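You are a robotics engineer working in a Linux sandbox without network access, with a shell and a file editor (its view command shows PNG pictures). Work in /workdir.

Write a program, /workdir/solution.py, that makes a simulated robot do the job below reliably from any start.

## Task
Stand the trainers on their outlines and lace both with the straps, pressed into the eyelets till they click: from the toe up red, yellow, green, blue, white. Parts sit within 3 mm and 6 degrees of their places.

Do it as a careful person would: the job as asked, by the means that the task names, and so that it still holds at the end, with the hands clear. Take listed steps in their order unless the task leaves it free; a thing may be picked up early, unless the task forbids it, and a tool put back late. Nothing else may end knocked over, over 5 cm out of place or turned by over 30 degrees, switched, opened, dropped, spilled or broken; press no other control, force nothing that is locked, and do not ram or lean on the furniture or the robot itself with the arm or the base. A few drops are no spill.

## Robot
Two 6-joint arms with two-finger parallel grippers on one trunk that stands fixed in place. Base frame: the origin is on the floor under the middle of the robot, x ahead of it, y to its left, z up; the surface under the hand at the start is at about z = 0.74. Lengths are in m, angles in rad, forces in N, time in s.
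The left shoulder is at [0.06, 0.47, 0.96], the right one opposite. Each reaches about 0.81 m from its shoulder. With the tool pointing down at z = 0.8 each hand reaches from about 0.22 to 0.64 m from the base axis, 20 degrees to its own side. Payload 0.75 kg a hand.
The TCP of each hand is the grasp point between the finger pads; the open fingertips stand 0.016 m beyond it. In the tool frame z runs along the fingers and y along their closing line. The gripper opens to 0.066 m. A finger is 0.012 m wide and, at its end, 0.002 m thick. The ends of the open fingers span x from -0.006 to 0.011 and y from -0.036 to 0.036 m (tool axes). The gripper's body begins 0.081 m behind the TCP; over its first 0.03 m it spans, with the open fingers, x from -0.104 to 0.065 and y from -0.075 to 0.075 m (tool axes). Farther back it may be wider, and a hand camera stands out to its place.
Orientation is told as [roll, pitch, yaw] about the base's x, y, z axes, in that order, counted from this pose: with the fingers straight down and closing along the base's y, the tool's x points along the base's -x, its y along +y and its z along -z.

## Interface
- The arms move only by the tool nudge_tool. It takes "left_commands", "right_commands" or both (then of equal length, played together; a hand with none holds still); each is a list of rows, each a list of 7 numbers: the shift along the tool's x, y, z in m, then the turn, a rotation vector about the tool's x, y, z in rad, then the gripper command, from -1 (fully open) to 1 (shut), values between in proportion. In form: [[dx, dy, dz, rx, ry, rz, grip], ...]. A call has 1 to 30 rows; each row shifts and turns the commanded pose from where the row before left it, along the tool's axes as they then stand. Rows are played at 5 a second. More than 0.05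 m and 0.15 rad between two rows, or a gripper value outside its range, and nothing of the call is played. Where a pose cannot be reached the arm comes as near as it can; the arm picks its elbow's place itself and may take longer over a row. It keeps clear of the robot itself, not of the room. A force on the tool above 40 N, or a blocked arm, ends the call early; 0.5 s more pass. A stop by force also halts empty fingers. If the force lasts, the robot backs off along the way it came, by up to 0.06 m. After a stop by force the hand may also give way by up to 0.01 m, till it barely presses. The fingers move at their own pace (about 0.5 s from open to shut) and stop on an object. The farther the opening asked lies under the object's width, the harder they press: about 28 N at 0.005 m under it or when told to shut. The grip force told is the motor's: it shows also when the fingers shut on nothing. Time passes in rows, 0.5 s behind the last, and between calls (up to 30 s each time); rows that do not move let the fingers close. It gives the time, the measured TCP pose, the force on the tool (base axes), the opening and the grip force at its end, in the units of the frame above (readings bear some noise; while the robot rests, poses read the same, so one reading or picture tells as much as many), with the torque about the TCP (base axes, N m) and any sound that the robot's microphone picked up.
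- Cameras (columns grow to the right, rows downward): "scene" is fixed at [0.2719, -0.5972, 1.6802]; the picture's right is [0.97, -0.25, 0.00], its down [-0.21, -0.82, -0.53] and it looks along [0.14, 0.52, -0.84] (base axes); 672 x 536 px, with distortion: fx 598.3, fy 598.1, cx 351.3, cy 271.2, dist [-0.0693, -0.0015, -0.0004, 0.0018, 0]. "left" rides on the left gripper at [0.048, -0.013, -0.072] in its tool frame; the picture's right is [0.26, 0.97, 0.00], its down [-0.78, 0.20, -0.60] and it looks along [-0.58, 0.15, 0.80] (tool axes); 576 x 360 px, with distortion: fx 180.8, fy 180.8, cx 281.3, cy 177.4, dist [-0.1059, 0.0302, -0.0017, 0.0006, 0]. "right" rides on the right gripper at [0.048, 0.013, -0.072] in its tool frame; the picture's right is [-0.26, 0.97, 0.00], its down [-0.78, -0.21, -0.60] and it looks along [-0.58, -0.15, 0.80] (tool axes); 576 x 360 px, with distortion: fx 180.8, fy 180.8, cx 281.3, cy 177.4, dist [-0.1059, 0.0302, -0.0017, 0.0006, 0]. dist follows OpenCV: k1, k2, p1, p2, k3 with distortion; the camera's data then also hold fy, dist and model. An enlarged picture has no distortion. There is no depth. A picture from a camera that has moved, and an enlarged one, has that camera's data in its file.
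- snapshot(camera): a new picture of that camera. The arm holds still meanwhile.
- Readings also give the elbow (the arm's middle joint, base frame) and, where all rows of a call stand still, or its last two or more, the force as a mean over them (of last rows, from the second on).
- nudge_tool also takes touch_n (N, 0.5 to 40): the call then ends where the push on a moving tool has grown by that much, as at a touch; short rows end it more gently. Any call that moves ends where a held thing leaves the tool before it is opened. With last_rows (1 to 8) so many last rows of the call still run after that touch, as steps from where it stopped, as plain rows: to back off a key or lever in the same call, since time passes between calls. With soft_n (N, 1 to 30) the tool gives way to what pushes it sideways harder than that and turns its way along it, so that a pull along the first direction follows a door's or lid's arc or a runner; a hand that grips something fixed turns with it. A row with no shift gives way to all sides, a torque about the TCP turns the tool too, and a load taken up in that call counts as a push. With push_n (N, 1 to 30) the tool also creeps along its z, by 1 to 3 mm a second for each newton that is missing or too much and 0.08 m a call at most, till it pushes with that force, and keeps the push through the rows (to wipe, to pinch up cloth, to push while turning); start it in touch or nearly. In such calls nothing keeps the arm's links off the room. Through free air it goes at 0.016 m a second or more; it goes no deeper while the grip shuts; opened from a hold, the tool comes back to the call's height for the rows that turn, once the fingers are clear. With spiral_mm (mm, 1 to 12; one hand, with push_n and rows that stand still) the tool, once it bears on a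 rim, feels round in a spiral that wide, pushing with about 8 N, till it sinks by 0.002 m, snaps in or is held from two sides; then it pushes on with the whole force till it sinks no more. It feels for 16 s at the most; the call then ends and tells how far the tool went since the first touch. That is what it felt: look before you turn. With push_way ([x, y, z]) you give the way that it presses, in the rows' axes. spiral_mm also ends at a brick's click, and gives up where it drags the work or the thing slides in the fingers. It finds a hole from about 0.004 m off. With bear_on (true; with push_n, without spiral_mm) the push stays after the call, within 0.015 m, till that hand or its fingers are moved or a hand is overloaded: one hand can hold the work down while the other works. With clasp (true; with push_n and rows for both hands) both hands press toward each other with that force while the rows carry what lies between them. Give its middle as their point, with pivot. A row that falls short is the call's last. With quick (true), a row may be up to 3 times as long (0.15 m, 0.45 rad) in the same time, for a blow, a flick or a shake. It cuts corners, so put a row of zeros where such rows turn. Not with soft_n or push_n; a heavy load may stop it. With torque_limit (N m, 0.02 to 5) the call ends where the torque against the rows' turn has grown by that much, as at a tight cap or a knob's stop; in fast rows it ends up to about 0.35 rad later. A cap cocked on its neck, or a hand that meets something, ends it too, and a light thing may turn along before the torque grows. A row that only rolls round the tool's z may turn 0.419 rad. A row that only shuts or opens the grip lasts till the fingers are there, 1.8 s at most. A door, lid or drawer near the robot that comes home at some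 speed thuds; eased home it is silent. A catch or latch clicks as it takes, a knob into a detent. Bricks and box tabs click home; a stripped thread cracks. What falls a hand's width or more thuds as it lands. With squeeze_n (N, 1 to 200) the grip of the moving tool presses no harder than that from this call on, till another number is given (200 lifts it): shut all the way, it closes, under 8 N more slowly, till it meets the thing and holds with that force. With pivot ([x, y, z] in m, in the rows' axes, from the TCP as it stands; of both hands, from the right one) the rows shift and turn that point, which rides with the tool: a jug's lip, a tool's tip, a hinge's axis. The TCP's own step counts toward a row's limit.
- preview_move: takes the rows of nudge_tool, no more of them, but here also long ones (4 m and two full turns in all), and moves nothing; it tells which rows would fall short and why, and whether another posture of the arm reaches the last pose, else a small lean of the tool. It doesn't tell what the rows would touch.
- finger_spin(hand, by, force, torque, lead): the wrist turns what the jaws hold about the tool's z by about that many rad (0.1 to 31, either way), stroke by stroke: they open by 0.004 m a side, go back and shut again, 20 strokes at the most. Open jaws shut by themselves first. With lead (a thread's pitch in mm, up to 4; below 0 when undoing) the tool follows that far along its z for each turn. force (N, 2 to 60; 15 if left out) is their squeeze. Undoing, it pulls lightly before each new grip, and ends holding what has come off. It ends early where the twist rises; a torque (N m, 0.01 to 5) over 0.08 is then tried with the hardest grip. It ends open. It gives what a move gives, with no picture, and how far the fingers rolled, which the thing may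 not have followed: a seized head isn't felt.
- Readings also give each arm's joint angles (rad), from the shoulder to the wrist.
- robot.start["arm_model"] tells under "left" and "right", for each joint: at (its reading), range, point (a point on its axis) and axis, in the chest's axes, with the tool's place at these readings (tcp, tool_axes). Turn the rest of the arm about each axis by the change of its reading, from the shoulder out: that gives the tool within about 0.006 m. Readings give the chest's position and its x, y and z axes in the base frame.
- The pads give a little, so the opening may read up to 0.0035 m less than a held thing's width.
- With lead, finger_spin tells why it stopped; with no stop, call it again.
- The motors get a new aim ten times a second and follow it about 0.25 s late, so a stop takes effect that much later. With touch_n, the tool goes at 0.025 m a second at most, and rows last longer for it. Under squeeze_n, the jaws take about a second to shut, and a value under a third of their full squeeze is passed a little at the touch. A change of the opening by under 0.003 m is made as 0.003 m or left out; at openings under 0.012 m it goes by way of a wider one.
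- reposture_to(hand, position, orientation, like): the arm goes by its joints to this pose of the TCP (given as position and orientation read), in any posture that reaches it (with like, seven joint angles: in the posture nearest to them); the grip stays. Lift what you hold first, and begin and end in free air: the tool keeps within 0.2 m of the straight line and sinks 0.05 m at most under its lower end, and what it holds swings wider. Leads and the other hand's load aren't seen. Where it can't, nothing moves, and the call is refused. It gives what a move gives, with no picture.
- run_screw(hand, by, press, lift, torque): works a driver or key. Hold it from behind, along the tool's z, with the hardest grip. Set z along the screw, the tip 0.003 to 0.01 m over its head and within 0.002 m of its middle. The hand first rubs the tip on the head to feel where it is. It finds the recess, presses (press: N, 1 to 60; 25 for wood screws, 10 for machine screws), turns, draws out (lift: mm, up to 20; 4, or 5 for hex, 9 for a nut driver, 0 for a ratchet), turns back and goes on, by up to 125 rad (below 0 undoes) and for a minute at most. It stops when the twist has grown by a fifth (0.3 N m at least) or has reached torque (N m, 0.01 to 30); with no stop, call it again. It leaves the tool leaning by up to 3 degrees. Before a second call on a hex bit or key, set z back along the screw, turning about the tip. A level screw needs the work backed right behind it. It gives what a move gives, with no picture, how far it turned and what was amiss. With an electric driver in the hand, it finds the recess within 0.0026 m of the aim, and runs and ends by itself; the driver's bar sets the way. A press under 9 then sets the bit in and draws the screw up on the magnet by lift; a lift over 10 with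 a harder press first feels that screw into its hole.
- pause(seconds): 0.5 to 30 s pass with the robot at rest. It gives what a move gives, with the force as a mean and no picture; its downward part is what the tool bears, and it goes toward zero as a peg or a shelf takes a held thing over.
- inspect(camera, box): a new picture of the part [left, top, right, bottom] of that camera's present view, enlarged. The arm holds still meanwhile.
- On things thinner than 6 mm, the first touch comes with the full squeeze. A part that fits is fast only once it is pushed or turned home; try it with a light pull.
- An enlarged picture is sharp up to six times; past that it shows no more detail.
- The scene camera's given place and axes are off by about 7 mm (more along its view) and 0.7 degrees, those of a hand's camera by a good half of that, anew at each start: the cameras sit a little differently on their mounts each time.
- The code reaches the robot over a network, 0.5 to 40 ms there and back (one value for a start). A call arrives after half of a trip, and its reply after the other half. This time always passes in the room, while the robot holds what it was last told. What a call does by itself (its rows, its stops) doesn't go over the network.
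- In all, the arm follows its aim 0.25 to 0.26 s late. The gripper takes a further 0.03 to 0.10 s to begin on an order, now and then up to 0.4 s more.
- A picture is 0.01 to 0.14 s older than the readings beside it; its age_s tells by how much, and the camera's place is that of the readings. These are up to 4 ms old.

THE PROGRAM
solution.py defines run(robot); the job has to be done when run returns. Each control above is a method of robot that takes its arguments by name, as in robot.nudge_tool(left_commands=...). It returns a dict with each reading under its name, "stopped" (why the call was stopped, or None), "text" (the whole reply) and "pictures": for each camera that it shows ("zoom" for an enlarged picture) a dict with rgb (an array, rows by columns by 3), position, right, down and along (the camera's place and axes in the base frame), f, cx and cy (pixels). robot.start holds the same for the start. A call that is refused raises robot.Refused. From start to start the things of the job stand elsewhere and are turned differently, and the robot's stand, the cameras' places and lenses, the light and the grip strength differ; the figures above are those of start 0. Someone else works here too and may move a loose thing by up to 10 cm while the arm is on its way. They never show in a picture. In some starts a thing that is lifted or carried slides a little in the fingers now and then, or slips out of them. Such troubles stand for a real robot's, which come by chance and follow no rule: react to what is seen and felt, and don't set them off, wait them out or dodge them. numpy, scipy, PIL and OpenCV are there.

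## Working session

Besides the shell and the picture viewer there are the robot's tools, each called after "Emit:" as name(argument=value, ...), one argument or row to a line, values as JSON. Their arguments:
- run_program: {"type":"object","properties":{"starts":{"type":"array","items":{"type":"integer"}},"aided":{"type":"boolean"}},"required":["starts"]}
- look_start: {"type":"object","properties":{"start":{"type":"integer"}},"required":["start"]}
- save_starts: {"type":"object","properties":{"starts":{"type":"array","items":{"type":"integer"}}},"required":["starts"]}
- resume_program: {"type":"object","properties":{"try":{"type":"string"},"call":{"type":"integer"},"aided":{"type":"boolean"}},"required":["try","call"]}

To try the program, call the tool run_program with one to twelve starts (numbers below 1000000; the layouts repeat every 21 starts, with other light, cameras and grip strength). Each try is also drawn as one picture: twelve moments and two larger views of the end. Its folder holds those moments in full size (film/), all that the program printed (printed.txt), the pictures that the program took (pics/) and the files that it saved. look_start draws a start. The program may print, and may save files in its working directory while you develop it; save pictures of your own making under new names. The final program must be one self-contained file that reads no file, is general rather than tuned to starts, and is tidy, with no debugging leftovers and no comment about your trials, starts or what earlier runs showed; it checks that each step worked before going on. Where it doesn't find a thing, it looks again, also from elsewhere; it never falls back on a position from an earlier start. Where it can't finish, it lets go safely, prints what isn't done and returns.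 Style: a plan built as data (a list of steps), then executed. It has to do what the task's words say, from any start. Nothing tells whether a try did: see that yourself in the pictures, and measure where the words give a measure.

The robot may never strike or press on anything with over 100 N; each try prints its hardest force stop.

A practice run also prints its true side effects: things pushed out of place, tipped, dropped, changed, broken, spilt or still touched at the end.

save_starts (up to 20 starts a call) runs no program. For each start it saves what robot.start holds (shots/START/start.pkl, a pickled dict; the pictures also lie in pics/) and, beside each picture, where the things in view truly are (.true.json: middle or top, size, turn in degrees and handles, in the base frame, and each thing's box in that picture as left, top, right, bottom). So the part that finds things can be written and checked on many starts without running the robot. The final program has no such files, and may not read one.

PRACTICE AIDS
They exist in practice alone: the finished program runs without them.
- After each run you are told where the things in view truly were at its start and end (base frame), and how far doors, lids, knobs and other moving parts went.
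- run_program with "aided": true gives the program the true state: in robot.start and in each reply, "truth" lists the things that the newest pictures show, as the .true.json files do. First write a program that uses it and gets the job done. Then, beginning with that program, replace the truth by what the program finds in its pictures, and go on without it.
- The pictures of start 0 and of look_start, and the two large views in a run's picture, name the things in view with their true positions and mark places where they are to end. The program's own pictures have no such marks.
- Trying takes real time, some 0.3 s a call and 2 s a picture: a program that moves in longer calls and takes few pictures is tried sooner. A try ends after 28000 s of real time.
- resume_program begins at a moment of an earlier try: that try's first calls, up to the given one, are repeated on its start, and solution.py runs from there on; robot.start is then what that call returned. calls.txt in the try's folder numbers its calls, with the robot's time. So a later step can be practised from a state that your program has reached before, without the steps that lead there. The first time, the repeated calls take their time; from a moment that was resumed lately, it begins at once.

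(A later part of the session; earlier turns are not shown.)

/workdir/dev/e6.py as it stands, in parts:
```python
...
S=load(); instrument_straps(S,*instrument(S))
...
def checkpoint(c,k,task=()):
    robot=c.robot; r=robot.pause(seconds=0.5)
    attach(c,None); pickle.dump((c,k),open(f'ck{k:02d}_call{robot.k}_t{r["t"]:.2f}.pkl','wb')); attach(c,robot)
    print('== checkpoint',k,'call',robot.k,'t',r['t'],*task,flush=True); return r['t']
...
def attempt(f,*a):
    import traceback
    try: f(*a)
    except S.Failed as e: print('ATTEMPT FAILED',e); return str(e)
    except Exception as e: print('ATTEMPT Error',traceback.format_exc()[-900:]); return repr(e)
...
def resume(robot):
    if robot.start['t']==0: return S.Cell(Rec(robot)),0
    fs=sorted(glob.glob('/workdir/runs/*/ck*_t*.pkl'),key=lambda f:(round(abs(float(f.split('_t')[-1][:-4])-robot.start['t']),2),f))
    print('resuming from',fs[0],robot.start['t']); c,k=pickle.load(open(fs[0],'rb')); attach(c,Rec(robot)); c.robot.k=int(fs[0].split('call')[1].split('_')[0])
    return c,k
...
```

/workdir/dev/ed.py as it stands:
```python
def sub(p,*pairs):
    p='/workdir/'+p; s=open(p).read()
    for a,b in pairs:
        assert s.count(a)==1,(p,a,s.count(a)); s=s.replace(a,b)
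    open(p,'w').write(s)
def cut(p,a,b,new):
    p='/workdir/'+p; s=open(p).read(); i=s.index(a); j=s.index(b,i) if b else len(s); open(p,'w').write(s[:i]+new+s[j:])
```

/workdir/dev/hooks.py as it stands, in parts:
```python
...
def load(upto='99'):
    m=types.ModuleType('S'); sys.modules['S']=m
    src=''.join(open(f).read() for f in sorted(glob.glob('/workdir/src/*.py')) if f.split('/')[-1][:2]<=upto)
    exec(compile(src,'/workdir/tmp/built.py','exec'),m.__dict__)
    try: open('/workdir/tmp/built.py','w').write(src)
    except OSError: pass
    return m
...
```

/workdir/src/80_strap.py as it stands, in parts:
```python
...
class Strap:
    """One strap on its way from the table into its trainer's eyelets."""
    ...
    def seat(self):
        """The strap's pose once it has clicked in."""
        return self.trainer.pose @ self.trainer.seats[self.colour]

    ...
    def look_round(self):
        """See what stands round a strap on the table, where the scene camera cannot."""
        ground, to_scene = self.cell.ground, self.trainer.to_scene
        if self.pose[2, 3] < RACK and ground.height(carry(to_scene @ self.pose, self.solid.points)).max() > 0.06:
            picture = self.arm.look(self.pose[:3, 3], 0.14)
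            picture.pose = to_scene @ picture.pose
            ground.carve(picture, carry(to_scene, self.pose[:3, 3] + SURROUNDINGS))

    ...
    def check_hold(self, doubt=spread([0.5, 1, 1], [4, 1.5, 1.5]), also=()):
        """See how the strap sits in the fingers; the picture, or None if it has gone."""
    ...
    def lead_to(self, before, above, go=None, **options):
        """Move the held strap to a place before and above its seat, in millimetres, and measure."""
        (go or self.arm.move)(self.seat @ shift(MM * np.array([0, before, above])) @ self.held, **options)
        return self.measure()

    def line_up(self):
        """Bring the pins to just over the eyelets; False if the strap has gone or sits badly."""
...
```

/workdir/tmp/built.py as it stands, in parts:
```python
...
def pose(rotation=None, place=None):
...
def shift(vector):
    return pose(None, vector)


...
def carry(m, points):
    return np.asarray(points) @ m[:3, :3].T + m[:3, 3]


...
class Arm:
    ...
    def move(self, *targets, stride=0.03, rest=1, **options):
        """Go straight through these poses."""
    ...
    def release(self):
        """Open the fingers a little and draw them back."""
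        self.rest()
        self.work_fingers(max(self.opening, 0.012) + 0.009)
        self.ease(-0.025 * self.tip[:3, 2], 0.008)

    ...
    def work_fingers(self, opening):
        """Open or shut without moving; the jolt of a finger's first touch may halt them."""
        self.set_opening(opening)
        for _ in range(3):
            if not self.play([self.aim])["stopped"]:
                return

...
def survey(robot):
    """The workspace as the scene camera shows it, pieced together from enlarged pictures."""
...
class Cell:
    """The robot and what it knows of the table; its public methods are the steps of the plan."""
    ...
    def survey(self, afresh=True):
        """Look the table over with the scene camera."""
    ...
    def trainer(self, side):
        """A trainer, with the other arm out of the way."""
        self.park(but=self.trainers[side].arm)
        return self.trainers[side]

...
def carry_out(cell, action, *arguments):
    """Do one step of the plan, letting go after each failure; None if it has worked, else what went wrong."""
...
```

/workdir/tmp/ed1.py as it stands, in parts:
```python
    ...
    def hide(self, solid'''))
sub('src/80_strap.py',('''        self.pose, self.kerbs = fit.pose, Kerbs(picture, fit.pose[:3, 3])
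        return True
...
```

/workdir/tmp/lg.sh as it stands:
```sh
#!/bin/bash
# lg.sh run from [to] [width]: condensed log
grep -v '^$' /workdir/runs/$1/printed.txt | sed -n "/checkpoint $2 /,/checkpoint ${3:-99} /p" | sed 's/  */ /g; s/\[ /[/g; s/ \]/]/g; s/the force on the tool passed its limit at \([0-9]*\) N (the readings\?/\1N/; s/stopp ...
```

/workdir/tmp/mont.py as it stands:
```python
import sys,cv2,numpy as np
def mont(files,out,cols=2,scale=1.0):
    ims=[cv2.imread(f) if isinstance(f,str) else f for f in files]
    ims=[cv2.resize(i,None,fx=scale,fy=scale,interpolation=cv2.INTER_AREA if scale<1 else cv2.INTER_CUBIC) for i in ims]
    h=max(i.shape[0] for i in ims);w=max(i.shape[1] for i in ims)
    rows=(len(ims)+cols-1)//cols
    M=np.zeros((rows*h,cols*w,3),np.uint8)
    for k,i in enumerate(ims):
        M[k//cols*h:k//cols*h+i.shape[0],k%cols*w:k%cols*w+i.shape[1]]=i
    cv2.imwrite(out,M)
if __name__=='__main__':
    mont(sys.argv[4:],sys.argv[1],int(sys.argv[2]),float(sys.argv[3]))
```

View /workdir/tmp/m.png

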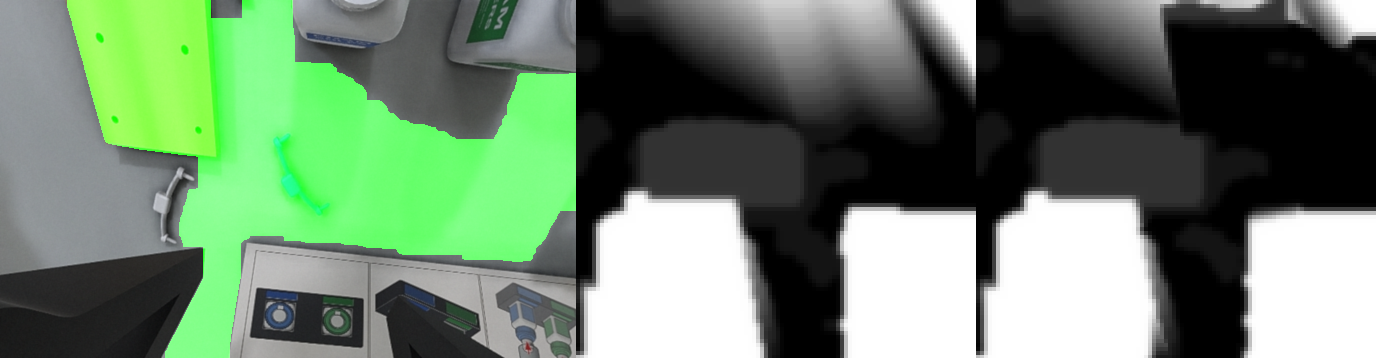

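```bash
cd /workdir; python - <<'E'
import sys; sys.path.insert(0,'dev')
from ed import *
sub('src/80_strap.py',('''            ground.carve(picture, carry(to_scene, self.pose[:3, 3] + SURROUNDINGS))''','''            ground.carve(picture, carry(to_scene, self.pose[:3, 3] + 0.6 * SURROUNDINGS))'''))
E
cat > dev/e21.py <<'E'
from e6 import *
JOBS={1:[('right','green')],5:[('left','blue')]}
DROP={2:None,6:(0,12,24),9:(0,45,24),10:(-60,0,24),11:(0,-25,45),16:(8,3,12)}
thread=S.Strap.thread
lr=S.Strap.look_round
def look_round(s):
    g=s.cell.ground; old=g.carve
    def carve(p,pr):
        b=old(p,pr); im=p.rgb[...,::-1].copy(); im[b>0,1]=255; cv2.imwrite(f'carve{s.arm.reply["t"]:.0f}.png',im); print('carved'); return b
    g.carve=carve; lr(s); del g.carve
S.Strap.look_round=look_round
def provoke(d):
    def f(s):
        S.Strap.thread=thread; s.eyelets_missing=True; s.lead_to(12,26,s.arm.travel); s.line_up()
        if d is None:
            s.lead_to(0,1.5,stride=0.003,learn=False); print('PROVOKED loose, clicks',s.arm.clicks); s.arm.release(); s.arm.clicks=0; return True
        s.arm.move(s.seat@S.shift(np.array([0,0,45e-3]))@s.held); s.arm.move(s.seat@S.shift(np.array(d)*1e-3)@s.held); s.check_hold()
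        s.arm.work_fingers(0.04); s.arm.work_fingers(0); print('PROVOKED drop'); s.check_hold(); return False
    S.Strap.thread=f
@guarded
def run(robot):
    c,k=resume(robot); n=int(os.getcwd().split('start')[-1])%21; t=robot.start['t']
    if k<7:
        for task in S.PLAN[:7]: S.carry_out(c,*task)
        t=checkpoint(c,7)
    try:
        if n in JOBS:
            S.Cell.has_popped=lambda c:False; LIMIT[0]=t+330
            for side,col in JOBS[n]: c.trainer(side); print('RESULT',side,col,attempt(c.straps[side,col].lace))
        else:
            provoke(DROP[n]); LIMIT[0]=t+300; print('RESULT',S.carry_out(c,'lace','left','red'))
            if DROP[n] is None: print('RESULT',S.carry_out(c,'lace','left','yellow'))
    except Stop: print('RESULT too long'); return
    LIMIT[0]=1e9; checkpoint(c,8); c.survey()
E
echo "import sys; sys.path.insert(0,'/workdir/dev'); import e21
def run(robot): e21.run(robot)" > solution.py; python -c "
import sys; sys.path.insert(0,'dev'); import e21"
```

```text
(no output)
```

Emit:
run_program(
  starts=[1,5,2,6,9,10,11,16],
)

```text
start 1: the program ran to its end; ended at 210 s after 214 calls; force stops 0; side effects: none; picture: runs/059_start1/film.png
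truly, at the start (base frame, m): washed left trainer middle [0.539, -0.234, 0.801], turned 87.0 degrees; washed right trainer middle [0.557, 0.178, 0.801], turned 85.0 degrees; red lace strap middle [0.387, -0.376, 0.744], turned 69.0 degrees; yellow lace strap middle [0.7, -0.358, 0.744], turned -69.0 degrees; green lace strap middle [0.445, -0.363, 0.757], turned -90.0 degrees; blue lace strap middle [0.315, -0.248, 0.744], turned -134.0 degrees; white lace strap middle [0.355, -0.094, 0.744], turned 69.0 degrees; red lace strap middle [0.35, 0.267, 0.744], turned -56.0 degrees; yellow lace strap middle [0.332, 0.149, 0.744], turned -149.0 degrees; green lace strap middle [0.509, 0.356, 0.744], turned -2.0 degrees; blue lace strap middle [0.631, 0.4, 0.744], turned 39.0 degrees; white lace strap middle [0.663, 0.298, 0.744], turned -22.0 degrees; tongue of the washed left trainer middle [0.54, -0.236, 0.828], turned to -0.0 degrees (shut 0.0, open 50.0); tongue of the washed right trainer middle [0.559, 0.179, 0.828], turned to -0.0 degrees (shut 0.0, open 50.0); pleated air filter middle [0.435, -0.53, 0.75], turned -90.0 degrees; cartridge cap middle [0.6, -0.457, 0.753], turned -90.0 degrees
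truly, at the end (base frame, m): washed left trainer middle [0.559, -0.098, 0.813], turned 90.0 degrees; washed right trainer middle [0.558, 0.037, 0.813], turned 90.0 degrees; red lace strap middle [0.387, -0.376, 0.744], turned 69.0 degrees; yellow lace strap middle [0.7, -0.358, 0.744], turned -69.0 degrees; green lace strap middle [0.445, -0.363, 0.757], turned -90.0 degrees; blue lace strap middle [0.315, -0.248, 0.744], turned -134.0 degrees; white lace strap middle [0.355, -0.094, 0.744], turned 69.0 degrees; red lace strap middle [0.35, 0.267, 0.744], turned -56.0 degrees; yellow lace strap middle [0.332, 0.149, 0.744], turned -149.0 degrees; green lace strap middle [0.556, 0.039, 0.854], turned 91.0 degrees; blue lace strap middle [0.631, 0.4, 0.744], turned 39.0 degrees; white lace strap middle [0.663, 0.298, 0.744], turned -22.0 degrees
truly, parts that move: tongue of the washed left trainer turns from 0 (shut) to 50 (open) degrees: -0 at the start, -0 to -0 on the way, -0 at the end; tongue of the washed right trainer turns from 0 (shut) to 50 (open) degrees: -0 at the start, -0 to -0 on the way, -0 at the end

start 5: the program ran to its end; ended at 445 s after 386 calls; force stops 28, the hardest at 48 N; side effects: none; picture: runs/059_start5/film.png
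truly, at the start (base frame, m): washed left trainer middle [0.592, -0.227, 0.801], turned 90.0 degrees; washed right trainer middle [0.588, 0.183, 0.801], turned 90.0 degrees; red lace strap middle [0.68, -0.34, 0.744], turned -115.0 degrees; yellow lace strap middle [0.605, -0.363, 0.757], turned -90.0 degrees; green lace strap middle [0.385, -0.236, 0.744], turned -45.0 degrees; blue lace strap middle [0.512, -0.359, 0.758], turned -96.0 degrees; white lace strap middle [0.485, -0.363, 0.757], turned -90.0 degrees; yellow lace strap middle [0.388, 0.356, 0.744], turned -154.0 degrees; green lace strap middle [0.623, 0.379, 0.744], turned -180.0 degrees; blue lace strap middle [0.352, 0.25, 0.744], turned 124.0 degrees; white lace strap middle [0.525, 0.303, 0.757], turned -90.0 degrees; tongue of the washed left trainer middle [0.593, -0.229, 0.828], turned to -0.0 degrees (shut 0.0, open 50.0); cartridge cap middle [0.6, -0.457, 0.753], turned -90.0 degrees; pleated air filter middle [0.435, -0.53, 0.75], turned -90.0 degrees; filter grille middle [0.518, -0.53, 0.747], turned -90.0 degrees; shoe nozzle middle [0.613, -0.534, 0.774], turned -110.0 degrees
truly, at the end (base frame, m): washed left trainer middle [0.56, -0.096, 0.813], turned 90.0 degrees; washed right trainer middle [0.56, 0.037, 0.813], turned 90.0 degrees; red lace strap middle [0.68, -0.34, 0.744], turned -115.0 degrees; yellow lace strap middle [0.605, -0.363, 0.757], turned -90.0 degrees; green lace strap middle [0.385, -0.236, 0.744], turned -45.0 degrees; blue lace strap middle [0.519, -0.357, 0.767], turned -117.0 degrees; white lace strap middle [0.485, -0.363, 0.757], turned -90.0 degrees; red lace strap middle [0.666, 0.317, 0.744], turned -172.0 degrees; yellow lace strap middle [0.388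, 0.356, 0.744], turned -154.0 degrees; green lace strap middle [0.623, 0.379, 0.744], turned -180.0 degrees; blue lace strap middle [0.352, 0.25, 0.744], turned 124.0 degrees; white lace strap middle [0.525, 0.303, 0.757], turned -90.0 degrees; cartridge cap middle [0.6, -0.457, 0.753], turned -90.0 degrees; filter grille middle [0.518, -0.53, 0.747], turned -90.0 degrees; scent cartridge middle [0.685, -0.46, 0.765], turned -90.0 degrees; shoe nozzle middle [0.613, -0.534, 0.774], turned -110.0 degrees
truly, parts that move: tongue of the washed left trainer turns from 0 (shut) to 50 (open) degrees: -0 at the start, -0 to -0 on the way, -0 at the end; tongue of the washed right trainer turns from 0 (shut) to 50 (open) degrees: -0 at the start, -0 to -0 on the way, -0 at the end

start 2: the program ran to its end; ended at 226 s after 231 calls; force stops 0; side effects: none; picture: runs/059_start2/film.png
truly, at the start (base frame, m): washed left trainer middle [0.563, -0.229, 0.801], turned 88.0 degrees; washed right trainer middle [0.571, 0.183, 0.801], turned 86.0 degrees; red lace strap middle [0.525, -0.363, 0.757], turned -90.0 degrees; yellow lace strap middle [0.305, -0.323, 0.744], turned 94.0 degrees; green lace strap middle [0.332, -0.224, 0.744], turned 4.0 degrees; blue lace strap middle [0.409, -0.352, 0.744], turned -72.0 degrees; white lace strap middle [0.33, -0.103, 0.744], turned -147.0 degrees; red lace strap middle [0.675, 0.315, 0.744], turned -158.0 degrees; yellow lace strap middle [0.355, 0.176, 0.744], turned 80.0 degrees; green lace strap middle [0.3, 0.144, 0.744], turned 111.0 degrees; blue lace strap middle [0.621, 0.392, 0.744], turned 143.0 degrees; white lace strap middle [0.274, 0.024, 0.744], turned -78.0 degrees; tongue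 of the washed left trainer middle [0.564, -0.231, 0.828], turned to -0.0 degrees (shut 0.0, open 50.0); tongue of the washed right trainer middle [0.573, 0.184, 0.828], turned to -0.0 degrees (shut 0.0, open 50.0); pleated air filter middle [0.435, -0.53, 0.75], turned -90.0 degrees; cartridge cap middle [0.6, -0.457, 0.753], turned -90.0 degrees
truly, at the end (base frame, m): washed left trainer middle [0.559, -0.097, 0.813], turned 89.0 degrees; washed right trainer middle [0.558, 0.037, 0.813], turned 90.0 degrees; red lace strap middle [0.525, -0.098, 0.836], turned -91.0 degrees; yellow lace strap middle [0.541, -0.099, 0.845], turned 88.0 degrees; green lace strap middle [0.332, -0.224, 0.744], turned 4.0 degrees; blue lace strap middle [0.409, -0.352, 0.744], turned -72.0 degrees; white lace strap middle [0.33, -0.103, 0.744], turned -147.0 degrees; red lace strap middle [0.675, 0.315, 0.744], turned -158.0 degrees; yellow lace strap middle [0.355, 0.176, 0.744], turned 80.0 degrees; green lace strap middle [0.3, 0.144, 0.744], turned 111.0 degrees; blue lace strap middle [0.621, 0.392, 0.744], turned 143.0 degrees; white lace strap middle [0.274, 0.024, 0.744], turned -78.0 degrees
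truly, parts that move: tongue of the washed left trainer turns from 0 (shut) to 50 (open) degrees: -0 at the start, -0 to -0 on the way, -0 at the end; tongue of the washed right trainer turns from 0 (shut) to 50 (open) degrees: -0 at the start, -0 to -0 on the way, -0 at the end

start 6: the program ran to its end; ended at 408 s after 368 calls; force stops 0; side effects: tr red left is still touched; picture: runs/059_start6/film.png
truly, at the start (base frame, m): washed left trainer middle [0.581, -0.248, 0.801], turned 91.0 degrees; washed right trainer middle [0.581, 0.178, 0.801], turned 85.0 degrees; red lace strap middle [0.258, -0.124, 0.744], turned -132.0 degrees; yellow lace strap middle [0.74, -0.356, 0.744], turned -152.0 degrees; green lace strap middle [0.285, -0.295, 0.744], turned -39.0 degrees; blue lace strap middle [0.378, -0.326, 0.744], turned 70.0 degrees; white lace strap middle [0.346, -0.167, 0.744], turned -174.0 degrees; red lace strap middle [0.282, 0.237, 0.744], turned 53.0 degrees; yellow lace strap middle [0.366, 0.117, 0.744], turned 78.0 degrees; green lace strap middle [0.608, 0.417, 0.744], turned -16.0 degrees; blue lace strap middle [0.485, 0.303, 0.757], turned -90.0 degrees; white lace strap middle [0.525, 0.303, 0.757], turned -90.0 degrees; tongue of the washed right trainer middle [0.583, 0.179, 0.828], turned to -0.0 degrees (shut 0.0, open 50.0); tongue of the washed left trainer middle [0.583, -0.25, 0.828], turned to -0.0 degrees (shut 0.0, open 50.0); blue foam bottle middle [0.53, 0.415, 0.793], turned -90.0 degrees
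truly, at the end (base frame, m): washed left trainer middle [0.559, -0.096, 0.813], turned 90.0 degrees; washed right trainer middle [0.559, 0.038, 0.813], turned 90.0 degrees; red lace strap middle [0.525, -0.097, 0.836], turned -91.0 degrees; yellow lace strap middle [0.74, -0.356, 0.744], turned -152.0 degrees; green lace strap middle [0.285, -0.295, 0.744], turned -39.0 degrees; blue lace strap middle [0.378, -0.326, 0.744], turned 70.0 degrees; white lace strap middle [0.346, -0.167, 0.744], turned -174.0 degrees; red lace strap middle [0.282, 0.237, 0.744], turned 53.0 degrees; yellow lace strap middle [0.366, 0.117, 0.744], turned 78.0 degrees; green lace strap middle [0.608, 0.417, 0.744], turned -16.0 degrees; blue lace strap middle [0.485, 0.303, 0.757], turned -90.0 degrees; white lace strap middle [0.525, 0.303, 0.757], turned -90.0 degrees; tongue of the washed left trainer middle [0.561, -0.098, 0.84], turned to -0.0 degrees (shut 0.0, open 50.0); tongue of the washed right trainer middle [0.561, 0.039, 0.84], turned to -0.0 degrees (shut 0.0, open 50.0); leaflet middle [0.839, -0.058, 0.882], turned -91.0 degrees; cartridge cap middle [0.6, -0.457, 0.753], turned -90.0 degrees
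truly, parts that move: tongue of the washed right trainer turns from 0 (shut) to 50 (open) degrees: -0 at the start, -0 to -0 on the way, -0 at the end; tongue of the washed left trainer turns from 0 (shut) to 50 (open) degrees: -0 at the start, -0 to -0 on the way, -0 at the end

start 9: the program ran to its end; ended at 410 s after 399 calls; force stops 0; side effects: none; picture: runs/059_start9/film.png
truly, at the start (base frame, m): washed left trainer middle [0.578, -0.243, 0.801], turned 91.0 degrees; washed right trainer middle [0.484, 0.175, 0.801], turned 91.0 degrees; red lace strap middle [0.356, -0.37, 0.744], turned -39.0 degrees; yellow lace strap middle [0.605, -0.363, 0.757], turned -90.0 degrees; green lace strap middle [0.412, -0.403, 0.744], turned -94.0 degrees; blue lace strap middle [0.565, -0.363, 0.757], turned -90.0 degrees; white lace strap middle [0.323, -0.008, 0.744], turned 71.0 degrees; red lace strap middle [0.407, 0.289, 0.744], turned 72.0 degrees; yellow lace strap middle [0.527, 0.359, 0.744], turned -11.0 degrees; white lace strap middle [0.302, 0.303, 0.744], turned 51.0 degrees; tongue of the washed right trainer middle [0.486, 0.176, 0.828], turned to -0.0 degrees (shut 0.0, open 50.0); tongue of the washed left trainer middle [0.58, -0.245, 0.828], turned to -0.0 degrees (shut 0.0, open 50.0); pleated air filter middle [0.435, -0.53, 0.75], turned -90.0 degrees; cartridge cap middle [0.6, -0.457, 0.753], turned -90.0 degrees; filter grille middle [0.518, -0.53, 0.747], turned -90.0 degrees
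truly, at the end (base frame, m): washed left trainer middle [0.561, -0.096, 0.813], turned 89.0 degrees; washed right trainer middle [0.559, 0.036, 0.813], turned 90.0 degrees; red lace strap middle [0.526, -0.097, 0.836], turned 89.0 degrees; yellow lace strap middle [0.605, -0.363, 0.757], turned -90.0 degrees; green lace strap middle [0.412, -0.403, 0.744], turned -94.0 degrees; blue lace strap middle [0.565, -0.363, 0.757], turned -90.0 degrees; white lace strap middle [0.323, -0.008, 0.744], turned 71.0 degrees; red lace strap middle [0.407, 0.289, 0.744], turned 72.0 degrees; yellow lace strap middle [0.527, 0.359, 0.744], turned -11.0 degrees; green lace strap middle [0.681, 0.212, 0.744], turned -147.0 degrees; blue lace strap middle [0.689, 0.295, 0.744], turned -137.0 degrees; white lace strap middle [0.302, 0.303, 0.744], turned 51.0 degrees; tongue of the washed left trainer middle [0.562, -0.098, 0.84], turned to -0.0 degrees (shut 0.0, open 50.0); tongue of the washed right trainer middle [0.561, 0.037, 0.84], turned to -0.0 degrees (shut 0.0, open 50.0); leaflet middle [0.839, 0.002, 0.882], turned -92.0 degrees; cartridge cap middle [0.6, -0.457, 0.753], turned -90.0 degrees
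truly, parts that move: tongue of the washed right trainer turns from 0 (shut) to 50 (open) degrees: -0 at the start, -0 to -0 on the way, -0 at the end; tongue of the washed left trainer turns from 0 (shut) to 50 (open) degrees: -0 at the start, -0 to -0 on the way, -0 at the end

start 10: the program ran to its end; ended at 274 s after 269 calls; force stops 0; side effects: none; picture: runs/059_start10/film.png
truly, at the start (base frame, m): washed left trainer middle [0.601, -0.229, 0.801], turned 87.0 degrees; washed right trainer middle [0.564, 0.162, 0.801], turned 86.0 degrees; red lace strap middle [0.28, -0.135, 0.744], turned 88.0 degrees; yellow lace strap middle [0.281, -0.341, 0.744], turned -105.0 degrees; green lace strap middle [0.726, -0.369, 0.744], turned 77.0 degrees; blue lace strap middle [0.565, -0.363, 0.757], turned -90.0 degrees; white lace strap middle [0.485, -0.363, 0.757], turned -90.0 degrees; red lace strap middle [0.314, 0.329, 0.744], turned 154.0 degrees; yellow lace strap middle [0.284, 0.189, 0.744], turned 77.0 degrees; green lace strap middle [0.618, 0.358, 0.744], turned -175.0 degrees; blue lace strap middle [0.351, 0.027, 0.744], turned -124.0 degrees; white lace strap middle [0.525, 0.303, 0.757], turned -90.0 degrees; tongue of the washed left trainer middle [0.603, -0.231, 0.828], turned to -0.0 degrees (shut 0.0, open 50.0); tongue of the washed right trainer middle [0.566, 0.163, 0.828], turned to -0.0 degrees (shut 0.0, open 50.0); pleated air filter middle [0.435, -0.53, 0.75], turned -90.0 degrees; cartridge cap middle [0.6, -0.457, 0.753], turned -90.0 degrees
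truly, at the end (base frame, m): washed left trainer middle [0.559, -0.097, 0.813], turned 89.0 degrees; washed right trainer middle [0.559, 0.036, 0.813], turned 90.0 degrees; red lace strap middle [0.525, -0.098, 0.836], turned 89.0 degrees; yellow lace strap middle [0.281, -0.341, 0.744], turned -105.0 degrees; green lace strap middle [0.726, -0.369, 0.744], turned 77.0 degrees; blue lace strap middle [0.565, -0.363, 0.757], turned -90.0 degrees; white lace strap middle [0.485, -0.363, 0.757], turned -90.0 degrees; red lace strap middle [0.314, 0.329, 0.744], turned 154.0 degrees; yellow lace strap middle [0.284, 0.189, 0.744], turned 77.0 degrees; green lace strap middle [0.618, 0.358, 0.744], turned -175.0 degrees; blue lace strap middle [0.351, 0.027, 0.744], turned -124.0 degrees; white lace strap middle [0.525, 0.303, 0.757], turned -90.0 degrees
truly, parts that move: tongue of the washed left trainer turns from 0 (shut) to 50 (open) degrees: -0 at the start, -0 to -0 on the way, -0 at the end; tongue of the washed right trainer turns from 0 (shut) to 50 (open) degrees: -0 at the start, -0 to -0 on the way, -0 at the end

start 11: the program ran to its end; ended at 370 s after 347 calls; force stops 0; side effects: none; picture: runs/059_start11/film.png
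truly, at the start (base frame, m): washed left trainer middle [0.554, -0.229, 0.801], turned 94.0 degrees; washed right trainer middle [0.573, 0.173, 0.801], turned 90.0 degrees; red lace strap middle [0.345, -0.16, 0.744], turned 77.0 degrees; yellow lace strap middle [0.353, -0.24, 0.744], turned -59.0 degrees; green lace strap middle [0.445, -0.363, 0.757], turned -90.0 degrees; blue lace strap middle [0.699, -0.344, 0.744], turned 26.0 degrees; white lace strap middle [0.285, -0.25, 0.744], turned 90.0 degrees; red lace strap middle [0.632, 0.397, 0.744], turned -28.0 degrees; yellow lace strap middle [0.3, 0.312, 0.744], turned -1.0 degrees; green lace strap middle [0.72, 0.305, 0.744], turned 90.0 degrees; blue lace strap middle [0.247, 0.183, 0.744], turned 60.0 degrees; white lace strap middle [0.525, 0.303, 0.757], turned -90.0 degrees; tongue of the washed right trainer middle [0.575, 0.174, 0.828], turned to -0.0 degrees (shut 0.0, open 50.0); tongue of the washed left trainer middle [0.555, -0.231, 0.828], turned to -0.0 degrees (shut 0.0, open 50.0); pleated air filter middle [0.435, -0.53, 0.75], turned -90.0 degrees; cartridge cap middle [0.6, -0.457, 0.753], turned -90.0 degrees
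truly, at the end (base frame, m): washed left trainer middle [0.562, -0.097, 0.813], turned 89.0 degrees; washed right trainer middle [0.56, 0.036, 0.813], turned 90.0 degrees; red lace strap middle [0.528, -0.098, 0.836], turned 88.0 degrees; yellow lace strap middle [0.353, -0.24, 0.744], turned -59.0 degrees; green lace strap middle [0.445, -0.363, 0.757], turned -90.0 degrees; blue lace strap middle [0.699, -0.344, 0.744], turned 26.0 degrees; white lace strap middle [0.285, -0.25, 0.744], turned 90.0 degrees; red lace strap middle [0.632, 0.397, 0.744], turned -28.0 degrees; yellow lace strap middle [0.3, 0.312, 0.744], turned -1.0 degrees; green lace strap middle [0.72, 0.305, 0.744], turned 90.0 degrees; blue lace strap middle [0.247, 0.183, 0.744], turned 60.0 degrees; white lace strap middle [0.525, 0.303, 0.757], turned -90.0 degrees
truly, parts that move: tongue of the washed right trainer turns from 0 (shut) to 50 (open) degrees: -0 at the start, -0 to -0 on the way, -0 at the end; tongue of the washed left trainer turns from 0 (shut) to 50 (open) degrees: -0 at the start, -0 to -0 on the way, -0 at the end

start 16: the program ran to its end; ended at 251 s after 245 calls; force stops 1, the hardest at 40 N; side effects: none; picture: runs/059_start16/film.png
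truly, at the start (base frame, m): washed left trainer middle [0.595, -0.239, 0.801], turned 94.0 degrees; washed right trainer middle [0.583, 0.176, 0.801], turned 85.0 degrees; red lace strap middle [0.28, -0.306, 0.744], turned 11.0 degrees; yellow lace strap middle [0.378, -0.243, 0.744], turned 39.0 degrees; green lace strap middle [0.445, -0.363, 0.757], turned -90.0 degrees; blue lace strap middle [0.362, -0.411, 0.744], turned -86.0 degrees; white lace strap middle [0.689, -0.345, 0.744], turned -17.0 degrees; red lace strap middle [0.302, 0.028, 0.744], turned 139.0 degrees; blue lace strap middle [0.628, 0.431, 0.744], turned -36.0 degrees; white lace strap middle [0.382, 0.134, 0.744], turned -102.0 degrees; tongue of the washed left trainer middle [0.597, -0.241, 0.828], turned to -0.0 degrees (shut 0.0, open 50.0); tongue of the washed right trainer middle [0.585, 0.177, 0.828], turned to -0.0 degrees (shut 0.0, open 50.0); pleated air filter middle [0.435, -0.53, 0.75], turned -90.0 degrees; cartridge cap middle [0.6, -0.457, 0.753], turned -90.0 degrees; filter grille middle [0.518, -0.53, 0.747], turned -90.0 degrees; shoe nozzle middle [0.613, -0.534, 0.774], turned -110.0 degrees
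truly, at the end (base frame, m): washed left trainer middle [0.559, -0.096, 0.813], turned 89.0 degrees; washed right trainer middle [0.558, 0.037, 0.813], turned 90.0 degrees; red lace strap middle [0.525, -0.098, 0.836], turned -91.0 degrees; yellow lace strap middle [0.378, -0.243, 0.744], turned 39.0 degrees; green lace strap middle [0.445, -0.363, 0.757], turned -90.0 degrees; blue lace strap middle [0.362, -0.411, 0.744], turned -86.0 degrees; white lace strap middle [0.689, -0.345, 0.744], turned -17.0 degrees; red lace strap middle [0.302, 0.028, 0.744], turned 139.0 degrees; yellow lace strap middle [0.646, 0.35, 0.744], turned -135.0 degrees; green lace strap middle [0.605, 0.303, 0.757], turned -90.0 degrees; blue lace strap middle [0.628, 0.431, 0.744], turned -36.0 degrees; white lace strap middle [0.382, 0.134, 0.744], turned -102.0 degrees
truly, parts that move: tongue of the washed left trainer turns from 0 (shut) to 50 (open) degrees: -0 at the start, -0 to -0 on the way, -0 at the end; tongue of the washed right trainer turns from 0 (shut) to 50 (open) degrees: -0 at the start, -0 to -0 on the way, -0 at the end
```

```bash
cd /workdir; tmp/lg.sh 059_start5 7 99 110 | grep -v 'track True\|is_free\|note right\|ease 2' | tail -52
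```

```text
152s lift False w8.0
160s confirm True sup 0.97/127 [0.51 -0.364 0.755] yaw83 up[0.03 0. 1.]
 grasp S-fork slant0 lean-0 flip1 askew0 trouble 0.00 kerb -2.9 jams 2
172s pinch True w7.8
198s lever None w7.8
200s ease 36 -> 7.9
202s ease 36 -> 36.1
202s lift False w0.0
210s confirm True sup 0.96/132 [0.514 -0.364 0.757] yaw83 up[0.14 0. 0.99]
 grasp S-fork slant0 lean-0 flip1 askew0 trouble 0.00 kerb -4.0 jams 3
221s pinch True w7.8
243s lever None w8.0
245s ease 39 -> 3.3
245s lift False w8.3
253s confirm True sup 0.83/126 [0.517 -0.364 0.757] yaw84 up[0.41 -0. 0.91]
 grasp S-fork slant0 lean-0 flip-1 askew0 trouble 0.01 kerb -3.0 jams 4
263s pinch True w7.8
287s lever None w7.8
288s ease 42 -> 1.9
288s lift False w8.3
296s confirm True sup 0.93/136 [0.521 -0.364 0.758] yaw84 up[0.45 -0. 0.89]
 grasp S-fork slant0 lean-0 flip1 askew0 trouble 0.05 kerb -3.0 jams 5
307s pinch True w8.0
326s lever None w7.8
328s ease 45 -> 2.0
328s lift False w8.0
336s confirm True sup 0.90/131 [0.522 -0.363 0.759] yaw74 up[0.42 0. 0.91]
 grasp S-fork slant0 lean-0 flip1 askew0 trouble 0.01 kerb -2.9 jams 6
348s pinch True w8.0
353s lever None w8.7
355s ease 45 -> 19.2
355s lift False w0.0
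364s confirm True sup 0.88/133 [0.524 -0.363 0.759] yaw74 up[0.46 0. 0.89]
 grasp S-fork slant0 lean-0 flip1 askew0 trouble 0.05 kerb -3.0 jams 7
375s pinch True w8.0
384s lever None w0.0
386s ease 45 -> 46.5
386s lift False w0.0
394s confirm True sup 0.89/136 [0.528 -0.364 0.759] yaw74 up[0.48 0. 0.88]
 grasp S-fork slant0 lean-0 flip1 askew0 trouble 0.27 kerb -3.0 jams 8
407s pinch True w7.8
412s lever None w0.0
414s ease 45 -> 42.5
414s lift False w0.0
422s confirm True sup 0.91/134 [0.529 -0.364 0.76] yaw74 up[0.48 0. 0.88]
 grasp L-ends slant54 lean0 flip1 askew0 trouble 0.00 kerb -11.3 jams 9
431s pinch True w15.0
432s ease 45 -> 2.3
432s lift False w15.2
439s confirm True sup 0.95/130 [0.515 -0.363 0.764] yaw63 up[0.26 0.01 0.97]
 grasp S-fork slant0 lean-0 flip1 askew0 trouble 0.00 kerb -8.9 jams 10
RESULT too long
```

```bash
cd /workdir; for s in 6 9; do echo "#### $s"; tmp/lg.sh 059_start$s 7 99 125 | sed -n '/PROVOKED/,$p' | grep -v 'track True\|is_free\|ease \|measure\|check_hold' | head -36; done
```

```text
#### 6
PROVOKED drop
172s is_seated red False [0.2 -1.5 -4.3] [-0.3 -1.1 1.] sup 0.10/21
174s confirm True sup 0.66/101 [0.507 -0.087 0.829] yaw90 up[0.81 -0.02 0.58]
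 grasp L-ends slant60 lean0 flip1 askew0 trouble 3.38 kerb -80.2 jams 0
184s track False sup 0.19/53 [1.9 -0.3 -9.4] [-0.2 0.3 0.1]
184s pinch False w25.6
187s is_seated red False [0.4 -2.5 -6.7] [-0.1 -1.5 1.1] sup 0.12/26
189s confirm True sup 0.64/99 [0.508 -0.087 0.829] yaw-90 up[0.8 -0.02 0.6]
 grasp L-ends slant54 lean0 flip-1 askew0 trouble 3.42 kerb -80.9 jams 0
196s pinch False w25.6
202s is_seated red False [-0.7 -1.5 -4.9] [0.6 2.7 0.4] sup 0.10/21
204s confirm True sup 0.65/100 [0.507 -0.087 0.829] yaw90 up[0.81 -0.02 0.59]
 grasp L-ends slant60 lean0 flip1 askew0 trouble 3.31 kerb -80.4 jams 0
213s track False sup 0.33/89 [-0. 1.1 -10.] [-0.3 0.1 -0.]
213s pinch False w25.6
216s is_seated red False [0.4 -1.1 -2.3] [-4.3 0. 0.9] sup 0.09/19
219s confirm True sup 0.66/100 [0.508 -0.087 0.829] yaw-90 up[0.8 -0.02 0.61]
 grasp S-ends slant44 lean0 flip1 askew23 trouble 4.04 kerb -74.7 jams 0
224s pinch False w25.6
227s is_seated red False [0.8 -0.2 -0.4] [4.2 -3.6 3.] sup 0.08/18
229s confirm True sup 0.69/103 [0.508 -0.088 0.829] yaw90 up[0.81 -0.02 0.59]
 grasp S-ends slant44 lean0 flip-1 askew23 trouble 3.76 kerb -74.8 jams 0
236s pinch False w25.6
242s is_seated red False [0.1 -1.3 -3.] [-3. 0.9 0.1] sup 0.08/18
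245s confirm True sup 0.65/102 [0.508 -0.087 0.829] yaw-90 up[0.8 -0.02 0.6]
 grasp S-pin slant60 lean0 flip1 askew22 trouble 4.03 kerb -61.4 jams 0
256s pinch False w0.0
263s is_seated red False [0.4 -1.1 -2.1] [-0.9 -3.7 1.8] sup 0.09/20
265s confirm True sup 0.65/100 [0.508 -0.087 0.829] yaw90 up[0.81 -0.02 0.58]
 grasp S-pin slant60 lean0 flip-1 askew22 trouble 4.16 kerb -63.2 jams 0
278s pinch True w1.4
281s lift True w1.4
302s put_aside True [0.439 -0.222 0.744] yaw-80 up[-0.98 -0.18 -0.]
 grasp L-ends slant54 lean0 flip1 askew0 trouble 0.00 kerb -99.0 jams 0
316s pinch True w14.8
318s lift True w14.8
#### 9
PROVOKED drop
191s is_seated red False [0.1 -0.6 -2.2] [0.7 0.6 1.] sup 0.00/1
193s confirm False sup 0.29/35 [0.501 -0.092 0.771] yaw-75 up[-0.11 0.41 0.91]
193s confirm True sup 0.66/134 [0.489 -0.122 0.834] yaw74 up[0.95 -0.27 -0.15]
 grasp S-pin slant105 lean0 flip1 askew10 trouble 2.06 kerb -78.4 jams 0
206s pinch False w0.0
211s is_seated red False [0.1 0.7 0.5] [0.9 -3.8 -0.1] sup 0.00/1
213s confirm True sup 0.64/167 [0.479 -0.127 0.834] yaw110 up[0.94 0.33 -0.02]
 grasp S-pin slant135 lean0 flip1 askew23 trouble 1.15 kerb -81.0 jams 0
225s pinch False w13.3
228s is_seated red False [-0.2 0.4 -1.8] [7.4 1. -0.9] sup 0.01/3
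231s confirm True sup 0.69/182 [0.479 -0.126 0.835] yaw110 up[0.94 0.33 -0.02]
 grasp S-pin slant135 lean0 flip-1 askew15 trouble 1.33 kerb -81.0 jams 0
246s pinch False w0.0
257s is_seated red False [0.6 0. -1.3] [1.2 -2.5 0.5] sup 0.01/2
259s confirm True sup 0.70/168 [0.479 -0.127 0.838] yaw109 up[0.95 0.32 -0.04]
 grasp S-pin slant105 lean0 flip1 askew10 trouble 1.71 kerb -86.3 jams 0
268s pinch False w0.0
273s is_seated red False [0. 0.7 1.5] [0.6 -1.9 -0.9] sup 0.00/1
275s confirm True sup 0.64/169 [0.479 -0.126 0.835] yaw109 up[0.94 0.33 -0.]
 grasp S-pin slant105 lean0 flip-1 askew10 trouble 2.11 kerb -81.3 jams 0
284s track False sup 0.47/135 [-0.2 0. -23.] [0.1 -0.1 0.2]
284s pinch False w12.2
292s is_seated red False [0.6 -0.4 -1.2] [1.8 -4.3 0.3] sup 0.02/4
294s confirm True sup 0.68/180 [0.479 -0.126 0.835] yaw109 up[0.95 0.32 -0.03]
 grasp S-pin slant135 lean0 flip1 askew23 trouble 1.01 kerb -82.3 jams 0
300s pinch False w12.2
303s is_seated red False [-0.1 0.7 -0.6] [3. -1.7 0.1] sup 0.00/1
305s confirm True sup 0.61/161 [0.479 -0.126 0.834] yaw109 up[0.94 0.33 -0.01]
 grasp S-pin slant135 lean0 flip-1 askew15 trouble 1.44 kerb -79.1 jams 0
319s pinch False w0.0
330s is_seated red False [-0.3 0.5 -1.3] [6.1 1.1 -1.1] sup 0.00/1
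332s confirm True sup 0.71/173 [0.479 -0.126 0.838] yaw109 up[0.95 0.32 -0.03]
 grasp S-pin slant135 lean0 flip1 askew11 trouble 2.08 kerb -85.1 jams 0
338s pinch False w13.3
340s is_seated red False [0.2 0.8 -0.4] [3.3 -0.9 -0.6] sup 0.01/2
```

```bash
cd /workdir; for s in 4 8 12 13; do echo "#### $s"; tmp/lg.sh 058_start$s 7 99 100 | grep 'confirm True\|lever\|RESULT\|grasp' | sed 's/confirm True sup//; s/trouble.*kerb/k/' | head -24; done; python - <<'E'
import sys; sys.path.insert(0,'/workdir/dev')
from hooks import *
S=load(); c,k=pickle.load(open(glob.glob('runs/059_start5/ck07*')[0],'rb')); a=c.arms['right']; print(a.links,a.limits,a.offsets)
E
```

```text
#### 4
120s  0.96/160 [0.726 -0.36 0.744] yaw47 up[0.73 -0.68 0.]
 grasp S-pin slant120 lean0 flip-1 askew0 k -50.0 jams 0
 grasp L-ends slant54 lean0 flip1 askew0 k -99.0 jams 0
RESULT left blue None
203s  0.87/167 [0.633 0.392 0.744] yaw-102 up[-0.98 0.21 0.02]
 grasp S-pin slant90 lean0 flip-1 askew18 k -50.0 jams 0
 grasp L-ends slant54 lean0 flip1 askew0 k -99.0 jams 0
RESULT right white None
#### 8
116s  0.94/137 [0.481 0.289 0.754] yaw9 up[0.02 0.02 1.]
 grasp L-ends slant46 lean0 flip1 askew0 k -7.3 jams 0
138s  0.94/133 [0.481 0.289 0.754] yaw9 up[0.02 0.02 1.]
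 grasp S-fork slant0 lean-0 flip1 askew0 k -1.8 jams 1
157s  0.97/138 [0.481 0.289 0.754] yaw9 up[0.02 0.02 1.]
 grasp S-fork slant0 lean-0 flip1 askew0 k -2.0 jams 2
178s lever None w8.2
205s  0.95/168 [0.482 0.194 0.743] yaw-166 up[-0.25 0.97 -0.01]
 grasp L-ends slant66 lean0 flip1 askew0 k -50.0 jams 0
RESULT right blue None
299s  0.76/121 [0.332 -0.18 0.743] yaw120 up[0.87 0.5 0.01]
 grasp S-hgt slant90 lean0 flip1 askew0 k -50.0 jams 0
 grasp L-ends slant54 lean0 flip1 askew0 k -99.0 jams 0
RESULT left white None
#### 12
119s  0.92/134 [0.575 -0.326 0.752] yaw156 up[0.01 -0.01 1.]
 grasp L-ends slant46 lean0 flip1 askew0 k -5.7 jams 0
137s  0.93/138 [0.564 -0.335 0.753] yaw161 up[0.02 -0.02 1.]
 grasp S-fork slant0 lean-0 flip1 askew0 k -1.0 jams 1
162s  0.94/158 [0.504 -0.327 0.75] yaw144 up[0.05 0.27 0.96]
 grasp S-fork slant0 lean-0 flip-1 askew0 k 0.1 jams 2
182s lever None w8.9
204s  0.97/173 [0.446 -0.235 0.743] yaw-19 up[-0.32 -0.95 -0.01]
 grasp L-ends slant60 lean0 flip1 askew0 k -50.0 jams 0
RESULT left blue None
286s  0.95/184 [0.597 0.401 0.747] yaw36 up[0.59 -0.81 -0.01]
 grasp S-ends slant78 lean0 flip1 askew10 k -50.0 jams 0
 grasp L-ends slant54 lean0 flip1 askew0 k -99.0 jams 0
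RESULT right white None
#### 13
117s  0.97/149 [0.717 -0.39 0.741] yaw105 up[0.97 0.26 0.]
 grasp S-pin slant120 lean0 flip1 askew0 k -50.0 jams 0
132s  0.96/145 [0.727 -0.39 0.742] yaw81 up[0.99 -0.16 0.01]
 grasp S-pin slant120 lean0 flip1 askew0 k -50.0 jams 0
 grasp L-ends slant54 lean0 flip1 askew0 k -99.0 jams 0
RESULT left red None
217s  0.92/159 [0.616 0.413 0.744] yaw142 up[0.61 0.79 0.02]
 grasp S-pin slant120 lean0 flip1 askew15 k -50.0 jams 0
 grasp L-ends slant54 lean0 flip1 askew0 k -99.0 jams 0
RESULT right green None
302s  0.92/184 [0.375 -0.422 0.744] yaw-26 up[-0.44 -0.9 0.01]
 grasp S-pin slant135 lean0 flip1 askew0 k -50.0 jams 0
319s  0.92/171 [0.376 -0.422 0.745] yaw-26 up[-0.44 -0.9 0.01]
 grasp S-pin slant120 lean0 flip-1 askew0 k -50.0 jams 0
336s  0.92/171 [0.376 -0.422 0.745] yaw-26 up[-0.44 -0.9 0.01]
 grasp S-pin slant105 lean0 flip1 askew0 k -50.0 jams 0
348s  0.90/169 [0.376 -0.422 0.745] yaw-26 up[-0.44 -0.9 0.01]
 grasp S-pin slant105 lean0 flip-1 askew0 k -50.0 jams 0
 grasp L-ends slant54 lean0 flip1 askew0 k -99.0 jams 0
RESULT left white None
[0.3059 0.3    0.1997] [[-3.0503 -1.8111  0.2961 -3.0503  0.1    -3.0503]
 [ 3.0503  1.2177  3.1027  3.0503  2.1951  3.0503]] [ 0.     -0.0027  0.0053 -0.0279  0.0181 -0.0269]
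```

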